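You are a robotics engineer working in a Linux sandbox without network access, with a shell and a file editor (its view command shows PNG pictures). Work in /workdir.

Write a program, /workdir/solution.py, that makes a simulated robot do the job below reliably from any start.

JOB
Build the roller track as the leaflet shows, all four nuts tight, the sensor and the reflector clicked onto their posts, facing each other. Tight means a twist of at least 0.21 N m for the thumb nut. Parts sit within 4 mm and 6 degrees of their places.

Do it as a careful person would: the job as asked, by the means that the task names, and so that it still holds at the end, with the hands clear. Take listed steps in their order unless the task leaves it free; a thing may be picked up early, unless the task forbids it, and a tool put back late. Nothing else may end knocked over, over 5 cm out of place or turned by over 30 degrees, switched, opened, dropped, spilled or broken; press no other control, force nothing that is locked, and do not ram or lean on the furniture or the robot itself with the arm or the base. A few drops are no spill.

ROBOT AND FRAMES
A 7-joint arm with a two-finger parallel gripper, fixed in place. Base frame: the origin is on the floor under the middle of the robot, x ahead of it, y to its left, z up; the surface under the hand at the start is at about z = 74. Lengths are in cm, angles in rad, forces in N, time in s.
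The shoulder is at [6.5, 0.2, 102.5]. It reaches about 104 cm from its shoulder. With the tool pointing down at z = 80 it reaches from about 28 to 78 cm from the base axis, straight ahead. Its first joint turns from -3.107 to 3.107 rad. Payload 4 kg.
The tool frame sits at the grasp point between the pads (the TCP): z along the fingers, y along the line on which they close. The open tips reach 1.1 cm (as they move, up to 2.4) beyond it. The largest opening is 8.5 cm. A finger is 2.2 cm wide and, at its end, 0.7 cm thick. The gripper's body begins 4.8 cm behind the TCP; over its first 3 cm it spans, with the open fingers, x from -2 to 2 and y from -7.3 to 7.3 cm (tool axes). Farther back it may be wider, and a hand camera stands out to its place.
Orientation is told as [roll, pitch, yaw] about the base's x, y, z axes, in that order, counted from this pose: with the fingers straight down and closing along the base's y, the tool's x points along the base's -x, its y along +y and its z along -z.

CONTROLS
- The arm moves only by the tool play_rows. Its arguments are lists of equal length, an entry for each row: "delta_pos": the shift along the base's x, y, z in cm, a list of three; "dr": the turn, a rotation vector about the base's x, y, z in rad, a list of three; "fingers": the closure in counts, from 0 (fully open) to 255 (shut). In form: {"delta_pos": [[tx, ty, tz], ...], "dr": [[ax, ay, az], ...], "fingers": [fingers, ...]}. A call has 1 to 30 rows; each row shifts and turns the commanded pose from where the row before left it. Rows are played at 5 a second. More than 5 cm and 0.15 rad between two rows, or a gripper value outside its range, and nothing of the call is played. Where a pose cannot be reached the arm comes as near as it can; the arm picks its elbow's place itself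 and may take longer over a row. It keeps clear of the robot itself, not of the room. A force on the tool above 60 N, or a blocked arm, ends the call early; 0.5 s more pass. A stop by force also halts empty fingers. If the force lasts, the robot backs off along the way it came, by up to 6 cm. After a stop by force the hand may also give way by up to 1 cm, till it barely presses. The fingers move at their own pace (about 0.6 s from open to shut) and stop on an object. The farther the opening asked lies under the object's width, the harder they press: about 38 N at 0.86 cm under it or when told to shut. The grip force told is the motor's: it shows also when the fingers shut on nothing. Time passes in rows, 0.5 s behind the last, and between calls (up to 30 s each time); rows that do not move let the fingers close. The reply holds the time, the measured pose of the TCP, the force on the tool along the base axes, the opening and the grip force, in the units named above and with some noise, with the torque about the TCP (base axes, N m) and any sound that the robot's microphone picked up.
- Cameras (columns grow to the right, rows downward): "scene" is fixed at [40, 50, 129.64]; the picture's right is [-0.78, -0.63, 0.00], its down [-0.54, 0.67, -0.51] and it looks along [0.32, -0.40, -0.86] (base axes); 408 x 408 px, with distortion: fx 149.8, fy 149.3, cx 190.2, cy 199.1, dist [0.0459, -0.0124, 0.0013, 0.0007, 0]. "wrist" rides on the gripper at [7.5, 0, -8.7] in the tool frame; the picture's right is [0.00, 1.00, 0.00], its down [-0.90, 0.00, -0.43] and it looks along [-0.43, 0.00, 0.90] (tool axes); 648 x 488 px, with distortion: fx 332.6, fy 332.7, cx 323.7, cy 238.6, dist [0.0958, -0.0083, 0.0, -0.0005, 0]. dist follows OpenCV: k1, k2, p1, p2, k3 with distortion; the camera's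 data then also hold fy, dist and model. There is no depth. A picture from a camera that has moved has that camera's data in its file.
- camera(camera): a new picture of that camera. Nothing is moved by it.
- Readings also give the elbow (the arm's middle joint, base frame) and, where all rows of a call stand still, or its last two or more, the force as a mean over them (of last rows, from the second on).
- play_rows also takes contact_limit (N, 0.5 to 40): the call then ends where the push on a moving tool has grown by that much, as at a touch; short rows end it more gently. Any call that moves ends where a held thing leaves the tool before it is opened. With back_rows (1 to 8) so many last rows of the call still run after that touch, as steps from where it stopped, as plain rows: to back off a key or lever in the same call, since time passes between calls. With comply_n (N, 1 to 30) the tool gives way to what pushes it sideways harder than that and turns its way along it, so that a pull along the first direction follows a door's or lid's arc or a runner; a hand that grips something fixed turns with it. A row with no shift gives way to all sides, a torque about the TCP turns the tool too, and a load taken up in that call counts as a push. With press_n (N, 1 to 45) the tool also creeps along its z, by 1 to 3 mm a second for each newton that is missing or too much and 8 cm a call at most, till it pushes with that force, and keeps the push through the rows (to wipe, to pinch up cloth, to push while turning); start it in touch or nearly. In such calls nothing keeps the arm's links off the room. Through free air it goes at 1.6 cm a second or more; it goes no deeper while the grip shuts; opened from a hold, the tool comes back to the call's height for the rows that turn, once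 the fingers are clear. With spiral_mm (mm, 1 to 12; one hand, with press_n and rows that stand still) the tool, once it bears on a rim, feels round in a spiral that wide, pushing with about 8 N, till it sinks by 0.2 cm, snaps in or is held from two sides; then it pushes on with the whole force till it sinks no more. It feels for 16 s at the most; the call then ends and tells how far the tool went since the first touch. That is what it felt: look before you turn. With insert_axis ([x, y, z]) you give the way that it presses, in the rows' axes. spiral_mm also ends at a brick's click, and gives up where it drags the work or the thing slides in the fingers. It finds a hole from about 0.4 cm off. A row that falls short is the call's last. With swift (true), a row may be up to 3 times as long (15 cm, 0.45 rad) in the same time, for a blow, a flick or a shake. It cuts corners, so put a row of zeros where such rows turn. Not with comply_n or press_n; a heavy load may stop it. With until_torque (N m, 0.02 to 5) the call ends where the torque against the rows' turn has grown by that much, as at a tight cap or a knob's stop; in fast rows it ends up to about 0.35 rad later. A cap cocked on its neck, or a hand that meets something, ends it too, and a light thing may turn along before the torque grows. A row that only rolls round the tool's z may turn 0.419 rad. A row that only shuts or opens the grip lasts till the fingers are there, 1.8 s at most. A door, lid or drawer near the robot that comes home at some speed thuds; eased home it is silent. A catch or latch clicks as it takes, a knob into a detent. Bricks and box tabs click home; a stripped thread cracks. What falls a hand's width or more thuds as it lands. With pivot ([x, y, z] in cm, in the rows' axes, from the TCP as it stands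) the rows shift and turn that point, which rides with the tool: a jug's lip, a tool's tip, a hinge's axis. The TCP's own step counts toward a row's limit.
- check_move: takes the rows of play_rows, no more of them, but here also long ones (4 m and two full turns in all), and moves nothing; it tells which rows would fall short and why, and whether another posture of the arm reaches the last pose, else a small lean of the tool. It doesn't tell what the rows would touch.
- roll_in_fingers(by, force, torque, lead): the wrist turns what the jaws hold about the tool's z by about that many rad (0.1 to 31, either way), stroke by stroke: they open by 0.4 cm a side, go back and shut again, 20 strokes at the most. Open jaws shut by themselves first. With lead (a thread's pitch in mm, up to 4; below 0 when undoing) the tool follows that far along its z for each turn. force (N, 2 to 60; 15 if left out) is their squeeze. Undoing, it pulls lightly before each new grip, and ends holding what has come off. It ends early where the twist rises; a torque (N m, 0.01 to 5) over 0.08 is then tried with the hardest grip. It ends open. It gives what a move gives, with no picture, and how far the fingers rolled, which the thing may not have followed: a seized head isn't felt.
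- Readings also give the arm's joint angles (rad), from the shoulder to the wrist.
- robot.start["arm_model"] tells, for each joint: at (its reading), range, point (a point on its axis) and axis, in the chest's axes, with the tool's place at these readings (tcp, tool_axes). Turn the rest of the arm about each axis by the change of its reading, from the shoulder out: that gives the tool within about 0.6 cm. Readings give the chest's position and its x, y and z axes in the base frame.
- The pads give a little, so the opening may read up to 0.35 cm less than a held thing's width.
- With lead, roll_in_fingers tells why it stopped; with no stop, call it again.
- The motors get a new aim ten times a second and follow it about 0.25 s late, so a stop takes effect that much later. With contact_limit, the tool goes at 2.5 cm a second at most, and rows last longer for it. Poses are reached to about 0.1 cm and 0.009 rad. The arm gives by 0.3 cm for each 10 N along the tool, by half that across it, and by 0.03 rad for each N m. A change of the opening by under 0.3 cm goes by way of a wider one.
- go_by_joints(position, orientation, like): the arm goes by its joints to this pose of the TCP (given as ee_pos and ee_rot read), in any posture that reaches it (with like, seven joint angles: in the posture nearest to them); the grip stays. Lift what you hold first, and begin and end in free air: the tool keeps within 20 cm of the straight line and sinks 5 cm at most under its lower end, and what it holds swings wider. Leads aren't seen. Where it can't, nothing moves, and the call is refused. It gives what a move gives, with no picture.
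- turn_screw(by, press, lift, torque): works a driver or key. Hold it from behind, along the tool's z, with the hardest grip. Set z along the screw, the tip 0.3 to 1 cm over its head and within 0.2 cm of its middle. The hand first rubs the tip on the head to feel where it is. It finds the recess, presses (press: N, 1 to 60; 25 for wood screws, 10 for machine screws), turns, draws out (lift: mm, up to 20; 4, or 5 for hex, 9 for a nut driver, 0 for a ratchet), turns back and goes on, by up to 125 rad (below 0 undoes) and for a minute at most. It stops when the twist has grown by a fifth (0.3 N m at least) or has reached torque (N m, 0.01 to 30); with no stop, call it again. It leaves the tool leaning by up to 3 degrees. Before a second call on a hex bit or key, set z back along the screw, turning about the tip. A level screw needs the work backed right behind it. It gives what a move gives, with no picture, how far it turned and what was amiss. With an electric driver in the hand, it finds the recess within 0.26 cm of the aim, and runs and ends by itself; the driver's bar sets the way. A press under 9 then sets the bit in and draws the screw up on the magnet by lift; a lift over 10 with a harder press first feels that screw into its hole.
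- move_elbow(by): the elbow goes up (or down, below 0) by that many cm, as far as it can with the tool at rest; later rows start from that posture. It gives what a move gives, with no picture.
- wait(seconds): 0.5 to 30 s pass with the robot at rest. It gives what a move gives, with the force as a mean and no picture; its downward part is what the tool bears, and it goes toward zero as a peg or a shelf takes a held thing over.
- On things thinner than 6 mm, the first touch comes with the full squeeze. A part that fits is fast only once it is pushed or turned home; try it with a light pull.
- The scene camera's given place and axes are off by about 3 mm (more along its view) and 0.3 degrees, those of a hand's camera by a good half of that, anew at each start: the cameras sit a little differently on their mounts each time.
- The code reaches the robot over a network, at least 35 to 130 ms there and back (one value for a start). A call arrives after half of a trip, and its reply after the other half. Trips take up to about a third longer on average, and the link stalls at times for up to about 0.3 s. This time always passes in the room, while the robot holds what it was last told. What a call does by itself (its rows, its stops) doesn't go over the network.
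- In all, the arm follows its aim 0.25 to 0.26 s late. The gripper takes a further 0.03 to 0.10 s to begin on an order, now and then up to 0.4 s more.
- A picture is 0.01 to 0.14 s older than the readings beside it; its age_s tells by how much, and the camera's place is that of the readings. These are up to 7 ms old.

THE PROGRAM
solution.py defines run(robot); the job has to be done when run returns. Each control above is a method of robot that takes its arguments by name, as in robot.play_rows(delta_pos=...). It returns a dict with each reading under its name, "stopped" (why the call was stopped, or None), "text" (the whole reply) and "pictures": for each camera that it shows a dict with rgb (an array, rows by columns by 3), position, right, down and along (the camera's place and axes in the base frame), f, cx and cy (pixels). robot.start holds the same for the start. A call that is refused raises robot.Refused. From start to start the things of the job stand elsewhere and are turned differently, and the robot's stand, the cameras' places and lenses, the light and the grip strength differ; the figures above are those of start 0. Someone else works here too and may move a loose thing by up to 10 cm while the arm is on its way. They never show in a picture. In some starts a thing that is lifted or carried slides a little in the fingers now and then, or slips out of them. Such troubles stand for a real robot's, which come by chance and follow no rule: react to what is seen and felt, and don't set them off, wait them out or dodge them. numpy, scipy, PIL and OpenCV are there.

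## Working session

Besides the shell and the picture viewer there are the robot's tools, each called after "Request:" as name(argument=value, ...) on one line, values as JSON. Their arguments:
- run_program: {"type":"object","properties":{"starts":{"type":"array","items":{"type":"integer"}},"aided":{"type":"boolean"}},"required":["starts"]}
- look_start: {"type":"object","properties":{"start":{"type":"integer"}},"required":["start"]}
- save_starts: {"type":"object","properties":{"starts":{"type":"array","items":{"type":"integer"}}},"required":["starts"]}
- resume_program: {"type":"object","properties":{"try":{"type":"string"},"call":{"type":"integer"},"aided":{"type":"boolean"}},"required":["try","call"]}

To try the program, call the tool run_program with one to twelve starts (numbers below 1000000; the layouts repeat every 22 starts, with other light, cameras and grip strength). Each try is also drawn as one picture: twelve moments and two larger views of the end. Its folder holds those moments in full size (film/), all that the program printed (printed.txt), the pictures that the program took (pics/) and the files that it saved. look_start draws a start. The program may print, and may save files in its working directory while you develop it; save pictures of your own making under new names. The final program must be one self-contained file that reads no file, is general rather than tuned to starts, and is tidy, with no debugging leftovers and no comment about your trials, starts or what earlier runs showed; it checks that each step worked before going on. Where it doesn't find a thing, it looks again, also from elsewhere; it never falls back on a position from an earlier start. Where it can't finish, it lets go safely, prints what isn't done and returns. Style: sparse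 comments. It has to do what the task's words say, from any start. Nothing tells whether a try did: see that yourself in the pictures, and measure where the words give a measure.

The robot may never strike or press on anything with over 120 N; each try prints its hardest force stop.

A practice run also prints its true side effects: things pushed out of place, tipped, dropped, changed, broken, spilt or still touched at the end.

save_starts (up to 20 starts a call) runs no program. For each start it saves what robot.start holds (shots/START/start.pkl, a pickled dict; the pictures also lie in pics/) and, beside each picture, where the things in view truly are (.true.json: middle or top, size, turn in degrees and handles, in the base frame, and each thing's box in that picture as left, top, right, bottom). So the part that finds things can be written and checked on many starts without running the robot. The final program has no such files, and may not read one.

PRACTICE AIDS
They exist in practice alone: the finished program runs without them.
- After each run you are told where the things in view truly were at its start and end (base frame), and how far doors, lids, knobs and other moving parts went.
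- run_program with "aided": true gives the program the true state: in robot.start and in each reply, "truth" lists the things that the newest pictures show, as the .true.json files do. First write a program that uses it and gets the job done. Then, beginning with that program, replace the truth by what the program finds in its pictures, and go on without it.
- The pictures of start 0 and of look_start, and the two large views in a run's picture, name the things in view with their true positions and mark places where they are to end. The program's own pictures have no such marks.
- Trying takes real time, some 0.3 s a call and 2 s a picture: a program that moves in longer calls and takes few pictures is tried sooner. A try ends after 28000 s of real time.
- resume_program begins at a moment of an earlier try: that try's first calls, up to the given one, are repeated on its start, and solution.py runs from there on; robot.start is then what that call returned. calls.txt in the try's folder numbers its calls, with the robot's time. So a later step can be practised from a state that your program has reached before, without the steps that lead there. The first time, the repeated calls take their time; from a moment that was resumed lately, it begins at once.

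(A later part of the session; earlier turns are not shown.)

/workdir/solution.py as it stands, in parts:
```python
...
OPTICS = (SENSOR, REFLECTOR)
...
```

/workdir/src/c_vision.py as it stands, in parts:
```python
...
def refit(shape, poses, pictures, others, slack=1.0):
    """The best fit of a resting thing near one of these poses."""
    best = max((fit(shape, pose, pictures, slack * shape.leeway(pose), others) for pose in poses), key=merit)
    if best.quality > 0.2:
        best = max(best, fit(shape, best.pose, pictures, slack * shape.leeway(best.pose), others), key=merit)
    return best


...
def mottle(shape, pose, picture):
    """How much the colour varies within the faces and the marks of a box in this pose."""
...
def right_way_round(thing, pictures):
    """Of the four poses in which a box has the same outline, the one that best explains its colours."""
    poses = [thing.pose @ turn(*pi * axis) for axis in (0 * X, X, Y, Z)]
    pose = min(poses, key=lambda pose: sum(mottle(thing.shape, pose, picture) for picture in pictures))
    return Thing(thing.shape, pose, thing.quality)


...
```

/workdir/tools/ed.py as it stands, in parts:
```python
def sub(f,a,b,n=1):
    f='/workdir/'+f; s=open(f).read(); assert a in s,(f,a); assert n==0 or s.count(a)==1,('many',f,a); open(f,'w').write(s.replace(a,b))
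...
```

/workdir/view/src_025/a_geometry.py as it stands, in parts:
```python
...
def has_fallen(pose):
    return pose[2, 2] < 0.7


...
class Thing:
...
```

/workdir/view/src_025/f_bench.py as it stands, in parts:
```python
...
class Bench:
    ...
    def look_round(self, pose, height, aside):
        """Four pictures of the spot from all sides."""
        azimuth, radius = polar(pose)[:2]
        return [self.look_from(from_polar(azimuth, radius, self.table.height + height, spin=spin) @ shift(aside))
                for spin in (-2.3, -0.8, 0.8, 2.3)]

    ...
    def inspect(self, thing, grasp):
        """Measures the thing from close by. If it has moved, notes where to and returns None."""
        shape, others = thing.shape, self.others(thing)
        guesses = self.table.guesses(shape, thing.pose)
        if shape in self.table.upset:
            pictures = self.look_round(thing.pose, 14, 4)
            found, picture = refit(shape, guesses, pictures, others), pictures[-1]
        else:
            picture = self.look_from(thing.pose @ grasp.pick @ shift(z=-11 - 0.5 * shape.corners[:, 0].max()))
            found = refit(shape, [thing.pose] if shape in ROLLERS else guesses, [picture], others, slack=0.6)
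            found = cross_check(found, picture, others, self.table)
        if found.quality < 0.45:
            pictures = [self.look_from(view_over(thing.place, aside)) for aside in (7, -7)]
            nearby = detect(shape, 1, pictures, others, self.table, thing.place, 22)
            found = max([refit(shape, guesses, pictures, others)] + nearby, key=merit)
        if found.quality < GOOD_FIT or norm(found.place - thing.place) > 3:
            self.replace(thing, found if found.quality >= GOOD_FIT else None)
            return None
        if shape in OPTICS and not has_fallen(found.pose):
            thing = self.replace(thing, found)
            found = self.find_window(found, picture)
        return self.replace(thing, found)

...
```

```bash
cd /workdir; cat src/g_job.py; cat src/b_parts.py
```

```text
# ---------------------------------------------------------------- the job

class Job(Bench):
    def frame_pull(self):
        """The shift that brings the frame's far side into easy reach, as far as there is room, or None."""
        pose = self.frame.pose
        lack = 2 - spare_reach(np.array([pose @ shift(0, y, 13) @ DOWN for y in (BAR_Y, -BAR_Y)])).min()
        inward = turn(z=polar(pose)[0])[:3, :3] @ -X
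        relief = Relief(self.loose + self.rack, self.table.height)
        for way in np.arange(min(lack + 0.5, 4.2), 1.5, -0.5):
            if relief.clearance(apply(pose, FRAME.edges[:, :3] * (1, 1, 0)) + way * inward, 1.2) > 0:
                return shift(*way * inward)
        return None

    def draw_frame_near(self):
        arm, pull, width = self.arm, self.frame_pull(), 2.6
        if pull is None:
            return
        grips = np.array([self.frame.pose @ shift(-2.5, y, BAR_TOP - 1.5 + finger_reach(width)) @ turn(z=yaw) @ DOWN
                          for y in (BAR_Y, -BAR_Y) for yaw in (0, pi)])
        grip = grips[np.argmin(strain(grips) - spare_reach(grips) / 4)]
        self.travel(shift(z=5) @ grip, width + 1.2)
        if not arm.feel(grip):
            arm.open_to(0)
            aim = pull @ arm.tool
            if abs(arm.width - width) < 0.4 and not arm.feel(aim, 35):
                arm.move(shift(*(arm.tool - aim)[:3, 3]) @ arm.tool)  # takes back what the loaded arm lags behind
            arm.open_to(width + 1.2)
        arm.rise(5, 1)
        self.find_frame()

    def align(self, place, pose):
        """Holds the part just over its entry, measuring it and the frame in one picture. Returns its pose when home."""
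        self.travel(self.holding_at(self.frame.pose @ pose, place.entry + 1.8))
        picture = self.gauge()
        others = self.others()[1:] + [Thing(place.shape, picture.tool @ self.held.pose)]
        frame = fit(FRAME, self.frame.pose, [picture], (0.1, 0.1, 0, 0, 0, 0.003), others)
        if frame.quality < NO_FIT:
            self.frame_in_doubt = True
            raise Mishap('the frame is not where it was')
        home = (frame if frame.quality > POOR_FIT else self.frame).pose @ pose
        self.hover(place, home)
        return home

    def hover(self, place, home):
        ends = np.outer((-0.7, 0.7), X) * place.shape.corners[:, 0].max()
        self.arm.settle(self.holding_at(home, place.entry + 0.6), apply(self.held.pose, ends))
        self.check_hold()

    def gap(self, home):
        return apply(self.arm.tool, self.held.place)[2] - home[2, 3]

    def lower(self, home, gap, force=4):
        touched = self.arm.feel(self.holding_at(home, gap), force)
        self.check_hold()
        return touched

    def search(self, force):
        """Feels round in a spiral until the part sinks, then pushes it down. An arm at full stretch only pushes."""
        spiral = {'spiral_mm': 3} if spare_reach(self.arm.tool[None])[0] > 0.6 else {}
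        self.arm.play([self.arm.tool], press_n=force, insert_axis=[0, 0, -1], **spiral)
        self.check_hold()

    def lay_in(self, place, home):
        """Lowers the part into its seat. Where it catches, tries a little along its length, then in a spiral."""
        touched = self.lower(home, -0.7)
        for along in () if place.shape is RAIL else (0.25, -0.25, 0):
            if self.gap(home) > place.entry - 0.55:
                self.hover(place, home @ shift(along))
                touched = self.lower(home @ shift(along), -0.7)
        for _ in range(2):
            if self.gap(home) > 0.5:
                self.search(9)
        return touched and self.gap(home) < 0.5

    def click_on(self, place, home):
        """Presses the part onto its post. One that tips in the fingers is let settle there, and pressed again."""
        arm = self.arm
        arm.sounds = ''
        self.lower(home, 0.3)
        self.search(20)
        if not arm.has_clicked() and self.gap(home) < 0.4:
            arm.open_to(self.grasp.width + RELEASE)
            arm.open_to(0)
            self.held = Thing(place.shape, inv(arm.tool) @ home)
            self.lower(home, -1, 20)
        return arm.has_clicked()

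    def start_nut(self, place, home):
        self.lower(home, 0.4, 3)
        self.search(6)
        return 0.25 < self.gap(home) < 1.1

    def screw_down(self, place, home):
        """Rolls the nut down until, twice more, it stands still under clearly more than the twist asked for."""
        arm, grip, gap = self.arm, self.held.place * Z, self.gap(home)
        rolled = stops = 0
        self.release()
        for _ in range(16):
            arm.wind_to(1.2)
            nut = home[:3, 3] + max(gap - rolled / (2 * pi) * PITCH / 10, 0) * Z
            arm.settle(shift(*nut - apply(arm.tool, grip)) @ arm.tool, tolerance=0.1)
            angle, torque = 15 if rolled < 35 else 4, TIGHT * (1.45 if rolled < 50 else 1.2)
            reply = arm.note(self.robot.roll_in_fingers(by=angle, force=15, torque=torque, lead=PITCH))
            stroke, why = reply.get('fingers rolled', 0), reply['stopped'] or ''
            if 'nothing' in why:
                raise Mishap('the nut has come off its stud')
            rolled += stroke
            stops = stops + 1 if 'twist' in why and stroke < 0.5 else 0
            if stops >= 2 and rolled > 25:
                return arm.wind_to(0)
        raise Impasse(f'{place.name} does not get tight')

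    def seen_at(self, place, pictures):
        home = self.frame.pose @ place.pose
        others = [other for other in self.others() if norm(other.place - home[:3, 3]) > 0.1]
        found = fit(place.shape, home, pictures, (0.15, 0.1, 0.1, 0, 0.01, 0.01), others)
        if place.shape in OPTICS and sum(facing(found, picture) for picture in pictures) < 0:
            return False
        return found.quality > POOR_FIT

    def mount(self, place):
        seat = {NUT: self.start_nut, SENSOR: self.click_on, REFLECTOR: self.click_on}.get(place.shape, self.lay_in)
        pose = self.fetch(place)
        for _ in range(4):
            home = self.align(place, pose)
            if seat(place, home):
                break
        else:
            raise Mishap('it does not go into its place')
        if place.shape is NUT:
            self.screw_down(place, home)
        self.built.append(place)
        self.let_go()

    def verify(self, place):
        """Looks for the part from just behind the hand and, failing that, from all round the frame."""
        views = pulled_into_reach((self.arm.tool @ shift(z=-8))[None])
        pictures = [self.look_from(view) for view in views[np.isfinite(strain(views))]]
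        if pictures:
            self.check_frame(pictures[0])
        if not (pictures and self.seen_at(place, pictures) or self.seen_at(place, self.measure_frame())):
            self.built.remove(place)
            raise Mishap('it is not seen in its place')

    def make_safe(self):
        """Lays down what the hand holds, and lifts the hand clear."""
        self.arm.rise(4, 1)
        self.check_hold()
        if self.held:
            self.put_down(self.home.pose)

    def complete(self, place):
        for attempt in range(8):
            try:
                if attempt:
                    self.make_safe()
                if self.frame_in_doubt or attempt % 3 == 2:
                    self.measure_frame()
                if place not in self.built:
                    self.mount(place)
                return self.verify(place)
            except (Mishap, self.robot.Refused) as mishap:
                print(f'{place.name}: {mishap}')
                self.table.upset |= {place.shape} & set(SMALL_PARTS)
        raise Impasse(f'gave up on {place.name}')

    def review(self):
        """Looks the whole track over, and strikes off what is not in its place."""
        pictures = self.measure_frame()
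        self.built = [place for place in self.built if self.seen_at(place, pictures)]

    def build(self):
        self.arm.take_posture()
        self.find_frame()
        self.survey()
        self.draw_frame_near()
        for _ in range(2):
            for place in PLACES:
                if place not in self.built:
                    self.complete(place)
            self.review()
            if len(self.built) == len(PLACES):
                return


def run(robot):
    job = Job(robot)
    try:
        job.build()
    except (Impasse, Mishap, robot.Refused) as trouble:
        print(trouble)
    for _ in range(3):
        with contextlib.suppress(Mishap, robot.Refused):
            job.make_safe()
            break
    missing = [place.name for place in PLACES if place not in job.built]
    print('Not done: ' + ', '.join(missing) if missing else 'The roller track is built.')
# ---------------------------------------------------------------- the kit

# Sizes are a little under true where edges are rounded.
# Frame axes: x towards the end stop, y towards the yellow post, z up from the bench.
SLOTS = -13.9 + 5.0 * np.arange(6)
BRAKE_SLOT = 4
STOP_SLOT = 14.4
STUDS = (-11.4, 8.6)
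POST_X, POST_Y, POST_TOP = 0.6, 12.4, 6.78
BAR_Y, BAR_TOP, STUD_TOP = 9.0, 5.35, 8.9


def frame_shape():
    solids = []
    cuts = np.r_[-16.4, np.add.outer(SLOTS, (-0.55, 0.55)).ravel(), STOP_SLOT - 0.5, STOP_SLOT + 0.5, 16.4]
    for side, colour in ((1, YELLOW), (-1, RED)):
        y = side * BAR_Y
        solids.append(Solid(BLUE, (0, y, 2.17), (32.8, 2.6, 4.34)))
        solids += [Solid(BLUE, ((a + b) / 2, y, BAR_TOP - 0.6), (b - a, 2.6, 1.2)) for a, b in cuts.reshape(-1, 2)]
        solids += [Solid(PALE, (x, y, 7), (0.58, 0.58, 3.7), 2) for x in STUDS]
        solids.append(Solid(colour, (POST_X, side * POST_Y, POST_TOP - 2.1), (1.6, 1.6, 4.2)))
        solids.append(Solid(PALE, (POST_X, side * POST_Y, 7.2), (0.8, 0.8, 1.2)))
        solids.append(Solid(PALE, (side * 12 - 1.4, 0, 1.07), (3, 15.6, 2.14)))
    guesses = [turn(z=yaw) @ shift(x) for yaw in (0, pi) for x in both_ways(2.5, 5, 7.5)]
    return Shape('frame', solids, 0, guesses=guesses)


def roller_shape(name, colour):
    solids = [Solid(colour, (0, 0, 0), (15, 2.5, 2.5), 0), Solid(PALE, (0, 0, 0), (18.2, 0.8, 0.8), 0)]
    guesses = [shift(z=-0.55)] + [shift(z=0.6) @ turn(y=lean) for lean in both_ways(0.12)]  # on the bench or the rack
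    return Shape(name, solids, 1.8, (0.8, 0.5, 0.03, 0, 0, 0.04), guesses)


FRAME = frame_shape()
STEEL = roller_shape('steel roller', PALE)
BRAKE = roller_shape('brake roller', DARK)
ROLLERS = (STEEL, BRAKE)
QUARTER_TURNS = [turn(z=k * pi / 2) for k in range(4)]
SIDE_FALLS = (turn(x=pi / 2), turn(y=pi / 2), turn(y=-pi / 2), turn(x=pi))
PLUG_FALLS = (turn(x=-1.26), turn(x=-pi / 2) @ turn(z=0.57), turn(x=-pi / 2) @ turn(z=-0.57))
SOCKET = Solid(DARK, (0, 0, -2.08), (0.9, 0.9, 0.02), mark=True)
STOP = Shape('end stop', [Solid(YELLOW, (0, 0, 0), (14.94, 1.74, 5.44)),
                          Solid(YELLOW, (0, 0, -1.55), (18.4, 0.6, 2.4))], 2.75, (1.2, 0.7, 0.03, 0, 0, 0.04))
RAIL = Shape('guide rail', [Solid(PALE, (0, 0, 0), (29, 2.4, 2.2)),
                            Solid(DARK, (-10, 0, 0), (0.8, 0.8, 2.2), 2, mark=True),
                            Solid(DARK, (10, 0, 0), (0.8, 0.8, 2.2), 2, mark=True)], 1.1)
NUT = Shape('thumb nut', [Solid(DARK, (0, 0, 0.17), (2.68, 2.68, 1.1), 2),
                          Solid(YELLOW, (0, 0, -0.625), (1.6, 1.6, 0.49), 2),
                          Solid(YELLOW, (0, 0, 0.78), (1.6, 1.6, 0.18), 2),
                          Solid(DARK, (0, 0, 0), (0.65, 0.65, 1.74), 2, mark=True)],
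            0.87, (0.5, 0.5, 0.03, 0, 0, 0), symmetry=24, falls=(turn(x=pi / 2), turn(x=pi)))
SENSOR = Shape('light sensor', [Solid(YELLOW, (0, 0, 0), (2.96, 2.15, 4.15)),
                                Solid(PALE, (0, 1.4, 0.9), (0.7, 0.8, 0.7), 1),
                                Solid(DARK, (0, -1.1, 0.6), (2.3, 0.02, 2.3), mark=True),
                                Solid(GREEN, (0.7, 0.15, 2.12), (0.4, 0.4, 0.1), 2, mark=True), SOCKET],
               2.1, (0.5, 0.5, 0.03, 0, 0, 0.25), QUARTER_TURNS, symmetry=1, falls=SIDE_FALLS + PLUG_FALLS)
REFLECTOR = Shape('reflector', [Solid(RED, (0, 0, 0), (3.53, 1.73, 4.14)),
                                Solid(PALE, (0, 0.9, 0.5), (3.15, 0.02, 2.6), mark=True), SOCKET],
                  2.1, (0.5, 0.5, 0.03, 0, 0, 0.25), QUARTER_TURNS, symmetry=1, falls=(*SIDE_FALLS, turn(x=-pi / 2)))
OPTICS = (SENSOR, REFLECTOR)
SMALL_PARTS = (NUT, *OPTICS)
LEAFLET = Shape('leaflet', [Solid(PALE, (0, 0.2, 14.85), (42, 0.4, 29.7))], 0.5, (2, 1, 1, 0, 0.04, 0.07))
STAND_STEPS = list(itertools.pairwise(np.r_[0, 0.5, 1, np.arange(1.5, 15.1, 1.5)]))
STAND = Shape('leaflet stand', [Solid(PALE, (0, 0, 0), (42, 19, 0.5))]
              + [Solid(DARK, (0, (a + b) / 2 - 9.5, 0.35 * a + 0.52 * b), (42, b - a, 0.7 * a + 1.04 * b))
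                 for a, b in STAND_STEPS], 0.5)
RACK = Shape('roller rack', [Solid(YELLOW, (x, 0, 1.3), (1.4, 31.6, 2.6)) for x in (-5, 5)], 0)
RACK_SEATS = 5.5 * (np.arange(6) - 2.5)
SNAG = Shape('something felt', [Solid(DARK, (0, 0, 0), (1.4, 1.4, 0.2))], 0)
LEAFLET_LEAN = -pi / 6
GOOD_FIT, POOR_FIT, NO_FIT = 0.36, 0.22, 0.15
TIGHT, PITCH = 0.21, 1.0  # N m, mm
TALLEST_PART = 5.5
RELEASE = 0.8  # how far the fingers open to let go

# pose: in frame axes; entry: how far over its place the part first meets the frame.
Place = namedtuple('Place', 'name shape pose entry')
ACROSS = turn(z=pi / 2)
PLACES = (
    [Place(f'roller {k + 1}', BRAKE if k == BRAKE_SLOT else STEEL, shift(x, 0, 4.75) @ ACROSS, 1.85)
     for k, x in enumerate(SLOTS)]
    + [Place('end stop', STOP, shift(STOP_SLOT, 0, 5.7) @ ACROSS, 2.4)]
    + [Place(f'rail {k + 1}', RAIL, shift(np.mean(STUDS), y, 6.45), 3.55) for k, y in enumerate((BAR_Y, -BAR_Y))]
    + [Place(f'nut {k + 1}', NUT, shift(x, y, 8.42), 1.35)
       for k, (y, x) in enumerate(itertools.product((BAR_Y, -BAR_Y), STUDS))]
    + [Place('reflector', REFLECTOR, shift(POST_X, -POST_Y, 8.9), 1.0),
       Place('sensor', SENSOR, shift(POST_X, POST_Y, 8.9), 1.0)])
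```

```bash
cd /workdir; cat src/e_planner.py; cat tools/t_flip.py; cat tools/mk.py; cat tools/tail.py
```

```text
# ---------------------------------------------------------------- planning

Grasp = namedtuple('Grasp', 'cost pick hold width opening')
Grasp.__doc__ = 'pick and hold: the tool in the axes of the part as it lies, and as it is set down.'


def filled(corners, count):
    """Points on all lines between these corners."""
    pairs = np.array(list(itertools.combinations(corners, 2)))
    return np.concatenate([pairs[:, 0] + s * (pairs[:, 1] - pairs[:, 0]) for s in np.linspace(0, 1, count)])


@functools.lru_cache(None)
def hand_points(opening):
    """Points on the finger ends, and on the rest of the hand with its camera, in tool axes."""
    pieces = gripper_pieces(opening)
    camera = np.array(list(itertools.product((3, 10), (-4, 4), (-7.5, -12))))
    wrist = np.array(list(itertools.product((-4.6, 4.6), (-4.6, 4.6), (-13, -31))))
    ends, rest = pieces[0:2] + pieces[4:6], pieces[2:4] + pieces[6:8] + [camera, wrist]
    return tuple(np.unique(np.concatenate([filled(p, 5) for p in part]).round(2), axis=0) for part in (ends, rest))


def tip_corners(width):
    return np.array(list(itertools.product((-1.1, 1.1), (-width / 2 - 0.7, width / 2 + 0.7), [finger_reach(width)])))


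def spread_over(poses, points):
    return points @ poses[:, :3, :3].transpose(0, 2, 1) + poses[:, None, :3, 3]


class Relief:
    """The heights of the known things, as a map of the bench."""
    CELL, SIZE = 0.2, 1200

    def __init__(self, things, bench):
        self.bench = bench
        heights = np.full((self.SIZE, self.SIZE), bench - 0.5, np.float32)
        hulls = [apply(thing.pose, solid.corners) for thing in things for solid in thing.shape.bulk]
        for corners in sorted(hulls, key=lambda corners: corners[:, 2].max()):
            cv2.fillConvexPoly(heights, cv2.convexHull(self.cells(corners)), corners[:, 2].max())
        self.widened = {0: heights}

    def cells(self, points):
        return np.clip(points[..., :2] / self.CELL + (self.SIZE + 1) / 2, 0, self.SIZE - 1).astype(np.int32)

    def clearance(self, points, margin):
        """How far the lowest of the points (last but one axis) stays over the things, widened by the margin."""
        if margin not in self.widened:
            size = 2 * round(margin / self.CELL) + 1
            disc = cv2.getStructuringElement(cv2.MORPH_ELLIPSE, (size, size))
            self.widened[margin] = cv2.dilate(self.widened[0], disc)
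        cells = self.cells(points)
        return (points[..., 2] - self.widened[margin][cells[..., 1], cells[..., 0]]).min(axis=-1)


def hand_cost(poses, width, opening, relief):
    """How awkward and how tight each pose is for a hand that grips or lets go there."""
    cost = strain(poses)
    within = np.isfinite(cost)
    gap = spread_over(poses[within], tip_corners(width))[..., 2].min(axis=1) - relief.bench
    cost[within] += np.where(gap < 0.05, np.inf, 2 * ramp(gap, 0.35, 0))
    ends, rest = hand_points(round(opening, 1))
    ends = ends + (finger_reach(width) - finger_reach(opening)) * Z
    for points, over, penalties in ((ends, 0.2, (np.inf, 3, 1, 0.3)), (rest, 0.5, (np.inf, np.inf, 2, 1))):
        within = np.isfinite(cost)
        points = spread_over(poses[within], points)
        for margin, penalty in zip((0, 0.2, 0.6, 1.2), penalties):
            cost[within] += np.where(relief.clearance(points, margin) < over, penalty, 0)
    return cost


def grasp_family(shape, final, fallen):
    """Height of the grip on the part, depths of the tips past it, offsets along it, yaws, most pitch, most roll.

    A final grasp is fit to mount the part; the others only serve to lay it elsewhere.
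    """
    if shape in ROLLERS:
        if final:
            return 0, (0.95, 0.7), both_ways(1, 2, 3.5), (0, pi), 0.6, 0.5
        return 0, (0.95, 0.7, 0.45, 0.25, 0, -0.3), both_ways(2, 4, 6), (0, pi), 1, 0.5
    if shape is STOP:
        return 1.7, (0.9,), both_ways(1, 2, 3.5), (0, pi), 0.5 if final else 0.8, 0 if final else 0.2
    if shape is RAIL:
        if final:
            return 0.3, (0.6, 0.3), (2.5, 3.5, 4.5), (0, pi), 0.5, 0
        return 0.3, (0.6, 0.3), both_ways(2, 4, 6, 8), (0, pi), 0.8, 0.4
    if shape is NUT:
        depths = (0.65, 0.35, 0.1, -0.15) if fallen else (0.65, 0.35, 0.1)
        return 0.2, depths, (0,), np.arange(24) * pi / 12, 0.1 if final else 1, 0
    if final:
        return 0.9, (0.9,), (0,), (pi / 2, -pi / 2), 0.5, 0
    return 0.9, (0.9, 0.55, 0.25) if fallen else (0.9,), (0,), (pi / 2, -pi / 2, 0, pi), 0.8, 0.3


def grasps(thing, final, relief):
    """The ways to pick the thing up, the best first."""
    shape, fallen = thing.shape, has_fallen(thing.pose)
    if final and fallen:
        return []
    height, depths, offsets, yaws, most_pitch, most_roll = grasp_family(shape, final, fallen)
    pitches = [p for p in both_ways(0.03, 0.06, 0.1, 0.15, 0.22, *np.arange(3, 11) / 10) if abs(p) <= most_pitch]
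    if fallen:
        pitches = np.arange(-31, 32) / 10
    rolls = [r for r in both_ways(0.1, 0.2, 0.3, 0.4, 0.5) if abs(r) <= most_roll]
    depth, offset, roll, pitch = np.array(list(itertools.product(depths, offsets, rolls, pitches))).T
    base = 4 * abs(pitch) + 0.4 * (abs(offset) - min(np.abs(offsets))) + 4 * (depths[0] - depth)
    base += abs(roll) * (4 if shape in ROLLERS else 15)
    if shape in ROLLERS:
        base[depth * np.cos(pitch) + 1.1 * abs(np.sin(pitch)) < 0.25 + 0.4 * (depth < 0.2)] = np.inf
    own = Relief([thing], 0)
    found = {}
    for yaw in yaws:
        across = apply(turn(z=-yaw), shape.corners)[:, 1]
        width = 2.8 if shape is NUT else round(np.ptp(across), 1)
        grip = np.c_[offset, 0 * offset + (across.min() + across.max()) / 2, 0 * offset + height]
        inward = DOWN @ posed(np.outer(depth - finger_reach(width), Z), Rotation.identity())
        picks, holds = (turn(z=yaw) @ posed(grip, Rotation.from_euler('XY', np.c_[angle, pitch])) @ inward
                        for angle in (roll, 0 * roll))
        poses = thing.pose @ picks
        lowest = spread_over(poses, tip_corners(width))[..., 2].min(axis=1)
        rough = np.where(lowest > relief.bench + 0.05, base + strain(poses), np.inf)
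        order = np.argsort(rough)[:min(np.isfinite(rough).sum(), 400)]
        order = order[own.clearance(spread_over(poses[order], hand_points(width)[1]), 0) > 0.2]
        for slack, penalty in ((1.5, 0), (0.9, 0.8)) + (() if final else ((0.45, 4),)):
            cost = base[order] + penalty + hand_cost(poses[order], width, width + slack, relief)
            for price, k in zip(cost, order):
                kind = round(4 * yaw * shape.symmetry / (2 * pi)) % 4, depth[k], offset[k], pitch[k]
                if price < (found[kind].cost if kind in found else np.inf):
                    found[kind] = Grasp(price, picks[k], holds[k], width, width + slack)
    return sorted(found.values(), key=lambda grasp: grasp.cost)[:200]


def alike(shape, goal):
    """The poses in which a part sits just as it does in this one."""
    return [goal @ turn(z=2 * pi * k / shape.symmetry) for k in range(shape.symmetry)]


def seatings(shape, goal):
    """The poses in which a part can be mounted; a rail has the play to go on a little tilted."""
    tilts = both_ways(0.035, 0.065) if shape is RAIL else [0]
    return [pose @ turn(x=tilt) for tilt in tilts for pose in alike(shape, goal)]


def best_transfer(options, goals, relief, reserve=0):
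    """The cheapest (cost, grasp, goal) with which the hand can also let go at a goal, or None."""
    found = []
    for width in {grasp.width for grasp in options}:
        some = [grasp for grasp in options if grasp.width == width]
        holds, base = np.array([grasp.hold for grasp in some]), np.array([grasp.cost for grasp in some])
        for goal in goals:
            cost = base + hand_cost(goal @ holds, width, width + RELEASE, relief)
            cost += 0 if has_fallen(goal) else 200 * abs(goal[2, 1])
            spare = spare_reach(goal @ holds)
            cost += np.where(spare < reserve, np.inf, 10 * ramp(spare, 1.5, 0))
            found.append((cost.min(), some[cost.argmin()], goal))
    return min((entry for entry in found if entry[0] < np.inf), key=lambda entry: entry[0], default=None)


def best_mounting(thing, goals, relief):
    """The same for mounting a thing. What is clicked on may tip in the fingers, which takes some reach to right."""
    return best_transfer(grasps(thing, True, relief), goals, relief, 2.5 if thing.shape in OPTICS else 0)


def can_stand_up(thing, relief):
    foot = shift(*thing.place[:2], relief.bench + thing.shape.rest)
    return best_transfer(grasps(thing, False, relief), [foot @ turn(z=k * pi / 6) for k in range(12)], relief)


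def route(start, goal, points, relief):
    """Poses that lead these points (tool axes) from start to goal, no higher than the things on the way ask."""
    a, b = polar(start), polar(goal)
    count = int(max(abs(b - a) * (0.25 * max(a[1], b[1]), 0.25, 0, 9, 9, 9))) + 2
    share = np.linspace(0, 1, count)[:, None]
    plans = []
    for pull in (0, 6, 12):
        rows = a + share * (b - a)
        rows[:, 1] -= pull * np.sin(pi * share[:, 0]) * ramp(rows[:, 1], 45, 60)
        poses = pulled_into_reach(np.array([from_polar(*row) for row in rows]))
        swept = spread_over(poses, points)
        over_loose = swept[..., 2].min(axis=1) - relief.bench - TALLEST_PART
        floor = poses[:, 2, 3] + 1.5 - np.minimum(relief.clearance(swept, 2.0), over_loose)
        plans.append((max(floor.max(), min(a[2], b[2])), pull, poses))
    cruise, _, poses = min(plans, key=lambda plan: plan[0] + 0.2 * plan[1])
    poses[:, 2, 3] = np.maximum(np.linspace(a[2], b[2], count), cruise)
    legs = line(start, poses[0], 4), poses, poses[[-1, -1]], line(poses[-1], goal, 4)
    return pulled_into_reach(np.concatenate(legs))


# which way round: margins of the mottle test on all four-picture inspections of optics
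from runlib import *
import re
ims=[]
for d in sorted(sum((glob.glob('/workdir/runs/'+a) for a in sys.argv[1].split(',')),[])):
    R=Run(os.path.basename(d)); L=open(d+'/log.txt').read().splitlines(); pics=[]
    for l in L:
        m=re.search(r'  pic (\d+)',l)
        if m: pics.append(int(m[1]))
        m=re.search(r'> inspect (reflector|light sensor) q([\d.]+) (\[.*?\]).*tilt (\d+)',l)
        if m and len(pics)>=4:
            sh=SHN[m[1]]; c=np.array(eval(m[3])); ns=None
            for k in range(len(pics)-3):
                Z4=[R.P[n]['data']['position'][2] for n in pics[k:k+4]]
                if max(Z4)<98 and np.ptp(Z4)<1.5: ns=pics[k:k+4]
            if ns:
                P=R.pics(ns); T=Tabletop(74.); T.upset={sh}
                t=refit(sh,T.guesses(sh,shift(*c)),P,[o for o in P[0].known if o.distance(c)>1])
                M=np.array([sum(mottle(sh,t.pose@turn(*pi*a),p) for p in P) for a in (0*X,X,Y,Z)])
                u=right_way_round(t,P)
                print(os.path.basename(d),ns[0],sh.name[:9],'q%.2f'%t.quality,'up',t.pose[2,:3].round(1),'M',(M/M.min()).round(2),'-> up',u.pose[2,:3].round(1),'tilt %.0f true'%np.degrees(np.arccos(np.clip(u.pose[2,2],-1,1))),m[4],flush=True)
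                if M.argmin() or np.sort(M)[1]<1.15*M.min():
                    for p in P: ims.append(label(cv2.resize(draw(p,[u],3,crop=12),(200,200)),'%s %d'%(d[-4:],p.number)))
        if '>' in l or '!!' in l: pics=[]
if ims: sheet(ims,8,'view/flip%s.png'%sys.argv[2])
import sys,glob
s=''.join(open(f).read() for f in sorted(glob.glob('/workdir/src/*.py')))
if 'clean' not in sys.argv: s+=open('/workdir/tools/tail.py').read()
for a in sys.argv[1:]:
    if a.endswith('.py'): s+=open(a).read()
compile(s,'solution.py','exec'); open('/workdir/solution.py','w').write(s); print(len(s.splitlines()),'lines')


# ---- debug tail (development only)
import pickle, time, sys, traceback, os
_LOG = open('log.txt', 'w'); _state = {'t': 0, 'truth': None, 'n': 0, 'pics': []}
def _log(*a): print('%7.1f' % _state['t'], *a, file=_LOG, flush=True)
_r = lambda v, k=2: np.round(v, k).tolist()
class _Robot:
    def __init__(s, r): s._r = r; s.start = r.start; s.Refused = r.Refused; s.n = 0; _state['truth'] = r.start.get('truth')
    def __getattr__(s, name):
        f = getattr(s._r, name)
        def g(**k):
            s.n += 1
            try: o = f(**k)
            except s.Refused as e: _log('  REFUSED', name, e); raise
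            _state['t'] = o.get('time', _state['t'])
            if name == 'camera':
                _state['truth'] = o.get('truth'); _state['data'] = o['pictures']['wrist']
            else:
                opts = {a: b for a, b in k.items() if a not in ('delta_pos', 'dr', 'fingers', 'position', 'orientation', 'like')}
                extra = {a: b for a, b in o.items() if a not in ('stopped', 'text', 'time', 'ee_pos', 'ee_rot', 'force', 'moment', 'grip_width', 'finger_force', 'joint angles', 'elbow', 'chest position', 'chest axes', 'pictures', 'truth', 'mean force') and not a.startswith(('stopped in', 'joints allow')) and 'joints allow' not in a}
                d = _r(np.sum(k['delta_pos'], axis=0)) + [len(k['delta_pos'])] if 'delta_pos' in k else ''
                _log('   .%d' % s.n, name[:9], d, opts or '', o['ee_pos'], 'F', o['force'], 'Mz', o['moment'][2], 'w', o['grip_width'], 'j3/7', o['joint angles'][2], o['joint angles'][6], (o['stopped'] or '').replace('the force on the tool changed by as much as was asked; the commanded pose now lies on the row\'s line, as far along as the tool got', 'TOUCH')[:250], extra or '')
            return o
        return g
def _true(shape, place):
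    T = [t for t in _state['truth'] or [] if t['name'] == {'frame': 'track frame', 'roller rack': 'roller rest'}.get(shape.name, shape.name)]
    if not T: return ''
    t = min(T, key=lambda t: norm(np.array(t['centre']) - place)); c = np.array(t['centre'], float)
    if shape is SENSOR: c = c + apply(turn(z=np.radians(t['yaw'])), np.array([0, -.33, 0]))
    if shape is FRAME: c[2] = 74
    return 'err %s yaw %s tilt %s' % (_r(place - c), t['yaw'], t['tilt'])
_fit = fit
def fit(shape, pose, pictures, spread, others=(), mount_spread=(0,) * 6):
    t = _fit(shape, pose, pictures, spread, others, mount_spread)
    who = sys._getframe(1).f_code.co_name
    if who == 'fit_frame': who = sys._getframe(2).f_code.co_name
    if who not in ('refit', '<genexpr>'):
        _log('  fit', who, shape.name, 'pic', [p.number for p in pictures], 'q %.2f' % t.quality, _r(t.place), 'moved', _r(apply(inv(pose), t.place)), _r(rotation_vector(inv(pose) @ t.pose), 3), _true(shape, t.place))
    if len(pictures) <= 7 and who not in ('refit', '<genexpr>'):
        pickle.dump(dict(who=who, shape=shape.name, pose=pose, found=t.pose, spread=spread, pics=[p.number for p in pictures], others=[(o.shape.name, o.pose) for o in others], mount=pictures[0].lens.mount, t=_state['t']), _FITS); _FITS.flush()
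    return t
_FITS = open('fits.pkl', 'wb'); _PICS = open('pics.pkl', 'wb')
_look = Bench.look
def _look2(self):
    p = _look(self); p.number = _state['n']; _state['n'] += 1
    d = dict(_state['data']); d['rgb'] = cv2.imencode('.jpg', np.ascontiguousarray(d['rgb'][..., ::-1]), [cv2.IMWRITE_JPEG_QUALITY, 97, cv2.IMWRITE_JPEG_SAMPLING_FACTOR, cv2.IMWRITE_JPEG_SAMPLING_FACTOR_444])[1]
    pickle.dump(dict(data=d, width=self.arm.width, truth=_state['truth'], t=_state['t'], lens=dict(self.lens.__dict__), known=[(o.shape.name, o.pose) for o in self.others()]), _PICS); _PICS.flush()
    _log('  pic', p.number); return p
Bench.look = _look2
def _trace(cls, name, show):
    f = getattr(cls, name)
    def g(self, *a, **k):
        try: o = f(self, *a, **k)
        except Mishap as e:
            if not hasattr(e, 'seen'): e.seen = 1; _log('!!', name, e)
            raise
        if show: _log('>', name, show(self, o, *a, **k))
        return o
    setattr(cls, name, g)
_th = lambda t: '%s q%.2f %s yaw %.0f %s' % (t.shape.name, t.quality, _r(t.place), np.degrees(heading(t.pose[:3, 0])), _true(t.shape, t.place))
_trace(Bench, 'survey', lambda s, o, *a: ''.join('\n          ' + _th(t) for t in s.stand + s.rack + s.loose))
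_trace(Bench, 'find_frame', lambda s, o: _th(s.frame) + str((_r(s.lens.mount[:3, 3]), _r(rotation_vector(s.lens.mount), 3))))
_trace(Bench, 'inspect', lambda s, o, *a: _th(o) if o else 'q0.00 MOVED')
_trace(Bench, 'pick', lambda s, o, t, g: 'cost %.1f opening %.1f hold %s %s' % (g.cost, g.opening, _r(s.held.place), _r(polar(t.pose @ g.pick)[1:])))
_trace(Bench, 'put_down', lambda s, o, p: _r(p[:3, 3]))
_trace(Bench, 'travel', None)
for _n in ('lay_in', 'click_on', 'start_nut'): _trace(Job, _n, lambda s, o, p, g: '%s gap %s %s' % (o, s.held and round(s.gap(g), 2), s.arm.sounds))
def _nut(s):
    if not _state['truth']: return ''
    T = [t for t in s.robot._r.camera(camera='wrist')['truth'] if t['name'] == 'thumb nut']
    return [(t['yaw'], t['centre'][2]) for t in T if norm(np.array(t['centre']) - s.arm.tool[:3, 3]) < 4]
_trace(Job, 'mount', None); _trace(Job, 'verify', lambda s, o, p: '======== ' + p.name)
_run = run
def run(robot):
    try: _run(_Robot(robot))
    except Exception: _log(traceback.format_exc()); print(traceback.format_exc()[-700:])
```

```bash
cd /workdir/tools; cp -r ../src ../view/src_025b; python - <<'E'
from ed import *
sub('src/c_vision.py','''    pose = min(poses, key=lambda pose: sum(mottle(thing.shape, pose, picture) for picture in pictures))
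    return Thing(thing.shape, pose, thing.quality)
''','''    mottles = np.array([sum(mottle(thing.shape, pose, picture) for picture in pictures) for pose in poses])
    return Thing(thing.shape, poses[np.argmin(mottles * (0.93, 1, 1, 1))], thing.quality)
''')
sub('src/f_bench.py','''        if shape in self.table.upset:
            pictures = self.look_round(thing.pose, 14, 4)
            found, picture = refit(shape, guesses, pictures, others), pictures[-1]
        else:
''','''        around = self.look_round(thing.pose, 14, 4) if shape in self.table.upset else []
        if around:
            found, picture = refit(shape, guesses, around, others), around[-1]
        else:
''')
sub('src/f_bench.py','''        if shape in OPTICS and not has_fallen(found.pose):
''','''        if shape in OPTICS and around:
            found = right_way_round(found, around)
        if shape in OPTICS and not has_fallen(found.pose):
''')
E
cd ..; python tools/mk.py; awk 'length>120' solution.py | head -3 | cut -c1-100; cat src/a_geometry.py src/d_arm.py
```

```text
1604 lines
    def __init__(s, r): s._r = r; s.start = r.start; s.Refused = r.Refused; s.n = 0; _state['truth']
                opts = {a: b for a, b in k.items() if a not in ('delta_pos', 'dr', 'fingers', 'posit
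                extra = {a: b for a, b in o.items() if a not in ('stopped', 'text', 'time', 'ee_pos'
"""Builds the roller track of the leaflet. Lengths in cm, angles in rad; poses are 4x4 matrices."""
import contextlib
import functools
import itertools
from collections import namedtuple

import cv2
import numpy as np
from numpy import pi
from numpy.linalg import inv, norm
from scipy.spatial import ConvexHull, KDTree
from scipy.spatial.transform import Rotation

PALE, DARK, BLUE, YELLOW, RED, GREEN, BENCH = range(7)
X, Y, Z = np.eye(3)


# ---------------------------------------------------------------- geometry

def shift(x=0, y=0, z=0):
    pose = np.eye(4)
    pose[:3, 3] = x, y, z
    return pose


def turn(x=0, y=0, z=0):
    pose = np.eye(4)
    pose[:3, :3] = cv2.Rodrigues(np.array([x, y, z], float))[0]
    return pose


def nudge(step):
    return shift(*step[:3]) @ turn(*step[3:])


def apply(pose, points):
    return points @ pose[:3, :3].T + pose[:3, 3]


def rotation_vector(pose):
    return Rotation.from_matrix(pose[:3, :3]).as_rotvec()


def angle_between(start, end):
    return norm(rotation_vector(end @ inv(start)))


def heading(vector):
    return np.arctan2(vector[1], vector[0])


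def wrap(angle):
    return (angle + pi) % (2 * pi) - pi


def ramp(value, low, high):
    return np.clip((value - low) / (high - low), 0, 1)


def leans(pose):
    return 0.03 < abs(pose[2, 0]) < 0.7


def has_fallen(pose):
    return pose[2, 2] < 0.7


def both_ways(*values):
    return (0, *values, *(-value for value in values))


class Solid:
    """A box, or a round rod if an axis is given. A mark is only drawn on a face."""

    def __init__(self, colour, centre, size, axis=None, mark=False):
        self.colour, self.mark, self.round = colour, mark, axis is not None
        self.centre, self.half = np.array(centre, float), np.array(size, float) / 2
        u, v, w = np.roll(np.eye(3), -1 - (axis if self.round else int(np.argmin(size))), axis=0)
        sides = 4 if not self.round else 24 if self.half @ u > 0.5 else 12
        angles = 2 * pi / sides * np.arange(sides)[:, None]
        normals = np.cos(angles) * u + np.sin(angles) * v
        ring = normals + np.roll(normals, 1, axis=0)
        ring = self.half * (ring / norm(ring[0]) * 1.005 if self.round else ring)
        low, high = self.centre + ring - self.half * w, self.centre + ring + self.half * w
        self.corners = np.vstack([low, high])
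        self.normals = np.vstack([normals, -w, w])
        self.levels = (self.corners @ self.normals.T).max(axis=0)
        self.edges = []
        for i in range(sides):
            j = (i + 1) % sides
            self.edges += [(low[i], low[j], normals[i], -w, False), (high[i], high[j], normals[i], w, False)]
            if not mark:
                self.edges.append((low[i], high[i], normals[i - 1], normals[i], self.round))

    def contains(self, points):
        return (points @ self.normals.T < self.levels).all(axis=1)


class Shape:
    """A rigid thing made of solids; the first one gives its main colour.

    rest: height of its origin on the bench; spread: how far off a rough pose may be;
    guesses: poses near a rough one that are easily mistaken for it; symmetry: how many turns leave it the same;
    falls: the turns by which it may lie fallen over.
    """

    def __init__(self, name, solids, rest, spread=(0.6, 0.6, 0.03, 0, 0, 0.04), guesses=(shift(),), symmetry=2,
                 falls=()):
        self.name, self.solids, self.colour = name, solids, solids[0].colour
        self.rest, self.spread, self.guesses, self.symmetry, self.falls = rest, spread, guesses, symmetry, falls
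        self.bulk = [solid for solid in solids if not solid.mark]
        self.corners = np.vstack([solid.corners for solid in self.bulk])
        self.normals = np.vstack([solid.normals for solid in self.bulk])
        self.levels = np.concatenate([solid.levels for solid in self.bulk])
        self.first_face = np.cumsum([0] + [len(solid.levels) for solid in self.bulk[:-1]])
        rows = []
        for index, solid in enumerate(solids):
            for a, b, n1, n2, smooth in solid.edges:
                way = n1 if solid.mark else n1 + n2
                group = 4 * index + np.argmax([1.01 * way[0], -1.01 * way[0], way[1], -way[1]])
                count = max(1, int(norm(b - a) / 0.4))
                points = a + (b - a) * ((np.arange(count) + 0.5) / count)[:, None]
                for other in self.bulk:
                    if other is not solid and not solid.mark:
                        for side in (n1 + n2, n1 - n2, n2 - n1):
                            points = points[~other.contains(points + 0.02 * side)]
                traits = np.r_[(b - a) / norm(b - a), n1, n2, smooth, solid.mark, solid.colour, group]
                rows += [np.r_[point, traits] for point in points]
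        self.edges = np.array(rows)

    def hides(self, points, eye):
        rays = (eye - points) @ self.normals.T + 1e-9
        reach = (self.levels - 0.03 - points @ self.normals.T) / rays
        enter = np.maximum.reduceat(np.where(rays < 0, reach, 0), self.first_face, axis=1)
        leave = np.minimum.reduceat(np.where(rays > 0, reach, 1), self.first_face, axis=1)
        return (leave > np.maximum(enter, 0)).any(axis=1)

    def outline(self, eye):
        """Edge points seen from the eye: point, tangent, outward way, colour, whether on the silhouette, group."""
        points, tangent, n1, n2 = self.edges[:, :12].reshape(-1, 4, 3).transpose(1, 0, 2)
        smooth, mark = self.edges[:, 12:14].T > 0
        sight = eye - points
        sight /= norm(sight, axis=1)[:, None]
        c1, c2 = (sight * n1).sum(axis=1), (sight * n2).sum(axis=1)
        rim = (c1 > 0) != (c2 > 0)
        shown = np.where(mark, c2 > 0.2, rim | (~smooth & (np.minimum(c1, c2) > 0.15)))
        shown &= norm(np.cross(sight, tangent), axis=1) > 0.2
        shown[shown] = ~self.hides(points[shown], eye)
        outward = np.where(mark[:, None], n1, n1 + n2)
        colour, group = self.edges[:, 14:].T.astype(int)
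        return [a[shown] for a in (points, tangent, outward, colour, rim | mark, group)]

    def resting(self, stance):
        """The pose in which the shape, turned this way, rests on the level of the origin."""
        return shift(z=-apply(stance, self.corners)[:, 2].min()) @ stance

    def leeway(self, pose):
        """The spread at this pose: a thing that leans has no known height."""
        if has_fallen(pose):
            return (np.array([(0.5, 0.5, 0.03), (0, 0, 0.25)]) @ pose[:3, :3] ** 2).ravel()
        return self.spread + leans(pose) * np.array([0, 0, 0.2, 0, 0.03, 0])

    def distance(self, points):
        """Roughly how far outside the shape each point lies."""
        return np.min([(abs(points - solid.centre) - solid.half).max(axis=-1) for solid in self.bulk], axis=0)


class Thing:
    def __init__(self, shape, pose, quality=1.0):
        self.shape, self.pose, self.quality = shape, pose, quality

    @property
    def place(self):
        return self.pose[:3, 3]

    def distance(self, points):
        return self.shape.distance(apply(inv(self.pose), points))


def merit(thing):
    """The quality of a fit, less what a leaning pose gains by its freedom alone."""
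    return thing.quality - 0.06 * leans(thing.pose)


# ---------------------------------------------------------------- the arm

SHOULDER = np.array([6.0, 0.0, 102.48])
UPPER_ARM, FOREARM, HAND = 42.08, 31.43, 30.95
STRETCH = 72.8
DOWN = turn(x=pi)


class Mishap(Exception):
    """A step did not go as planned, and may be tried again."""


class Impasse(Exception):
    """The job cannot be finished."""


def posed(position, rotation):
    """Stacks of poses from positions and a scipy rotation."""
    poses = np.tile(np.eye(4), (len(position), 1, 1))
    poses[:, :3, 3], poses[:, :3, :3] = position, rotation.as_matrix()
    return poses


def wrists(poses):
    """The wrist centres seen from the shoulder, and the least and most radius that is easy at their heights."""
    wrist = poses[:, :3, 3] - HAND * poses[:, :3, 2] - SHOULDER
    squares = np.array([26, FOREARM, STRETCH])[:, None] ** 2 - (wrist[:, 2] - np.array([0, 41.6, 0])[:, None]) ** 2
    folded, upright, stretched = np.sqrt(np.maximum(squares, 0))
    return wrist, np.maximum(folded, 5 + upright), stretched


def spare_reach(poses):
    wrist, _, most = wrists(poses)
    return most - norm(wrist[:, :2], axis=1)


def joints(poses):
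    """Joint angles with the elbow up."""
    wrist = wrists(poses)[0]
    swing = np.arctan2(wrist[:, 1], wrist[:, 0])
    cosine = ((wrist ** 2).sum(axis=1) - UPPER_ARM ** 2 - FOREARM ** 2) / (2 * UPPER_ARM * FOREARM)
    elbow = np.arccos(np.clip(cosine, -1, 1))
    lift = np.arctan2(norm(wrist[:, :2], axis=1), wrist[:, 2])
    lift -= np.arctan2(FOREARM * np.sin(elbow), UPPER_ARM + FOREARM * np.cos(elbow))
    hand = Rotation.from_euler('YZ', np.c_[-lift - elbow, -swing]).as_matrix() @ poses[:, :3, :3] * (-1, -1, 1)
    return np.c_[swing, lift, 0 * lift, elbow, -np.arctan2(hand[:, 1, 2], hand[:, 0, 2]),
                 np.arccos(np.clip(hand[:, 2, 2], -1, 1)), -np.arctan2(hand[:, 2, 1], -hand[:, 2, 0])]


def strain(poses):
    """How awkward each tool pose is for the arm; infinite where it is out of reach."""
    wrist, least, most = wrists(poses)
    radius, angles = norm(wrist[:, :2], axis=1), abs(joints(poses))
    within = (least < radius) & (radius < most) & (poses[:, 2, 2] < -0.44)
    within &= (angles[:, 4:] < (1.5, 1.95, 2.75)).all(axis=1) & (angles[:, 5] > 0.25)
    return np.where(within, ramp(radius - most, -2, 0) + ramp(angles[:, 6], 2, 2.75) + 0.05 * angles[:, 6], np.inf)


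def pulled_into_reach(poses):
    wrist, least, most = wrists(poses)
    radius = norm(wrist[:, :2], axis=1)
    poses = poses.copy()
    poses[:, :2, 3] += wrist[:, :2] * (np.clip(radius, least + 0.01, most - 0.01) / radius - 1)[:, None]
    return poses


def leaned_into_reach(pose, pivot):
    """The tool pose, leaned about the pivot as far as the arm is too short for it."""
    axis = np.cross(pivot - SHOULDER, Z)
    lean = max(-spare_reach(pose[None])[0], 0) / HAND
    return shift(*pivot) @ turn(*lean * axis / norm(axis)) @ shift(*-pivot) @ pose


def polar(pose):
    """Azimuth, radius, height, lean (two numbers) and spin of a tool pose."""
    offset = pose[:3, 3] - SHOULDER
    local = turn(z=-heading(offset)) @ pose
    lean = np.cross(-Z, local[:3, 2])
    lean *= np.arccos(np.clip(-local[2, 2], -1, 1)) / max(norm(lean), 1e-9)
    last_joint = joints(pose[None])[0, 6]
    spin = last_joint + wrap(heading((turn(*-lean) @ local)[:, 0]) - last_joint)
    return np.array([heading(offset), norm(offset[:2]), pose[2, 3], lean[0], lean[1], spin])


def from_polar(azimuth, radius, height, lean_x=0, lean_y=0, spin=0):
    return shift(*SHOULDER[:2], height) @ turn(z=azimuth) @ shift(radius) @ turn(lean_x, lean_y) @ turn(z=spin) @ DOWN


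def view_over(point, aside):
    """A tool pose from which the camera sees the bench round the point."""
    azimuth, radius = polar(shift(*point))[:2]
    return from_polar(azimuth + aside / radius, radius, point[2] + 22, 0, -0.44 * ramp(radius, 35, 55))


def between(start, end, shares):
    spins = Rotation.from_rotvec(np.outer(shares, rotation_vector(end @ inv(start))))
    return posed(start[:3, 3] + np.outer(shares, (end - start)[:3, 3]), spins * Rotation.from_matrix(start[:3, :3]))


def line(start, end, step):
    """Poses on the straight way, at most a step apart."""
    count = int(max(norm((end - start)[:3, 3]), angle_between(start, end) / 0.03) / step) + 1
    return between(start, end, np.arange(1, count + 1) / count)


def finger_counts(width):
    return int(np.clip(round(30 * (8.5 - width)), 0, 255))


class Arm:
    def __init__(self, robot):
        self.robot, self.fingers, self.sounds = robot, 0, ''
        self.note(robot.start)

    def note(self, reply):
        self.reply, self.width = reply, reply['grip_width']
        self.sounds += str(reply.get('heard') or '')
        self.tool = posed([reply['ee_pos']], Rotation.from_euler('xyz', reply['ee_rot']))[0] @ turn(y=pi)
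        return reply

    def play(self, poses, **options):
        """One row for each pose, counted from the measured pose. Returns why it was stopped, or None."""
        path = np.concatenate([[self.tool], poses])
        shifts = np.diff(path[:, :3, 3], axis=0)
        turns = Rotation.from_matrix(path[1:, :3, :3] @ path[:-1, :3, :3].transpose(0, 2, 1)).as_rotvec()
        for k in range(0, len(shifts), 30):
            rows = shifts[k:k + 30].tolist()
            self.note(self.robot.play_rows(delta_pos=rows, dr=turns[k:k + 30].tolist(),
                                           fingers=[self.fingers] * len(rows), **options))
            if self.reply['stopped']:
                break
        return self.reply['stopped']

    def follow(self, poses, step=4.5, **options):
        return self.play(np.concatenate([line(a, b, step) for a, b in zip([self.tool, *poses], poses)]), **options)

    def move(self, goal, step=4.5, **options):
        return self.follow([goal], step, **options)

    def feel(self, goal, force=4.0, step=0.2):
        """Goes slowly towards the goal; tells whether it touched something."""
        return bool(self.move(goal, step, contact_limit=force))

    def settle(self, goal, points=np.zeros((1, 3)), tolerance=0.07):
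        """Corrects the pose until these points, in tool axes, are where the goal puts them."""
        for share in (1, 1, 0.6, 0.5, 0.5, 0.4, 0.4, 0.4):
            miss = (apply(self.tool, points) - apply(goal, points)) * (1, 1, 0.5)
            if norm(miss, axis=1).max() < tolerance and angle_between(self.tool, goal) < 0.012:
                return
            self.move(between(self.tool, goal, [share])[0], 2)

    def rise(self, height, step=4.5):
        self.follow(pulled_into_reach(line(self.tool, shift(z=height) @ self.tool, step)), 4.9)

    def open_to(self, width):
        self.fingers = finger_counts(width)
        self.play([self.tool])

    def wind_to(self, angle):
        """Turns the tool about its axis until the last joint reads about this angle."""
        way = self.reply['joint angles'][6] - angle
        self.play([self.tool @ turn(z=part) for part in np.linspace(0, way, int(abs(way) / 0.14) + 2)[1:]])

    def has_reached(self, goal):
        return norm((self.tool - goal)[:3, 3]) < 1.5 and angle_between(self.tool, goal) < 0.1

    def has_clicked(self):
        return 'snap' in self.sounds.split('pop')[-1]

    def take_posture(self):
        """Brings the arm into its elbow-up posture."""
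        azimuth = polar(self.tool)[0]
        for radius, height, aside in ((52, 112, 0), (56, 114, -0.5), (56, 114, 0.5), (45, 104, 0), (60, 122, 0)):
            goal = from_polar(azimuth + aside, radius, height, 0, -0.38)
            angles = Rotation.from_matrix((goal @ turn(y=pi))[:3, :3]).as_euler('xyz')
            try:
                return self.note(self.robot.go_by_joints(position=goal[:3, 3].tolist(), orientation=angles.tolist(),
                                                         like=joints(goal[None])[0].tolist()))
            except self.robot.Refused:
                continue
        raise Mishap('the arm cannot take its working posture')

    def mind_elbow(self):
        if abs(self.reply['joint angles'][2]) > 0.9:
            self.note(self.robot.move_elbow(by=20))
```

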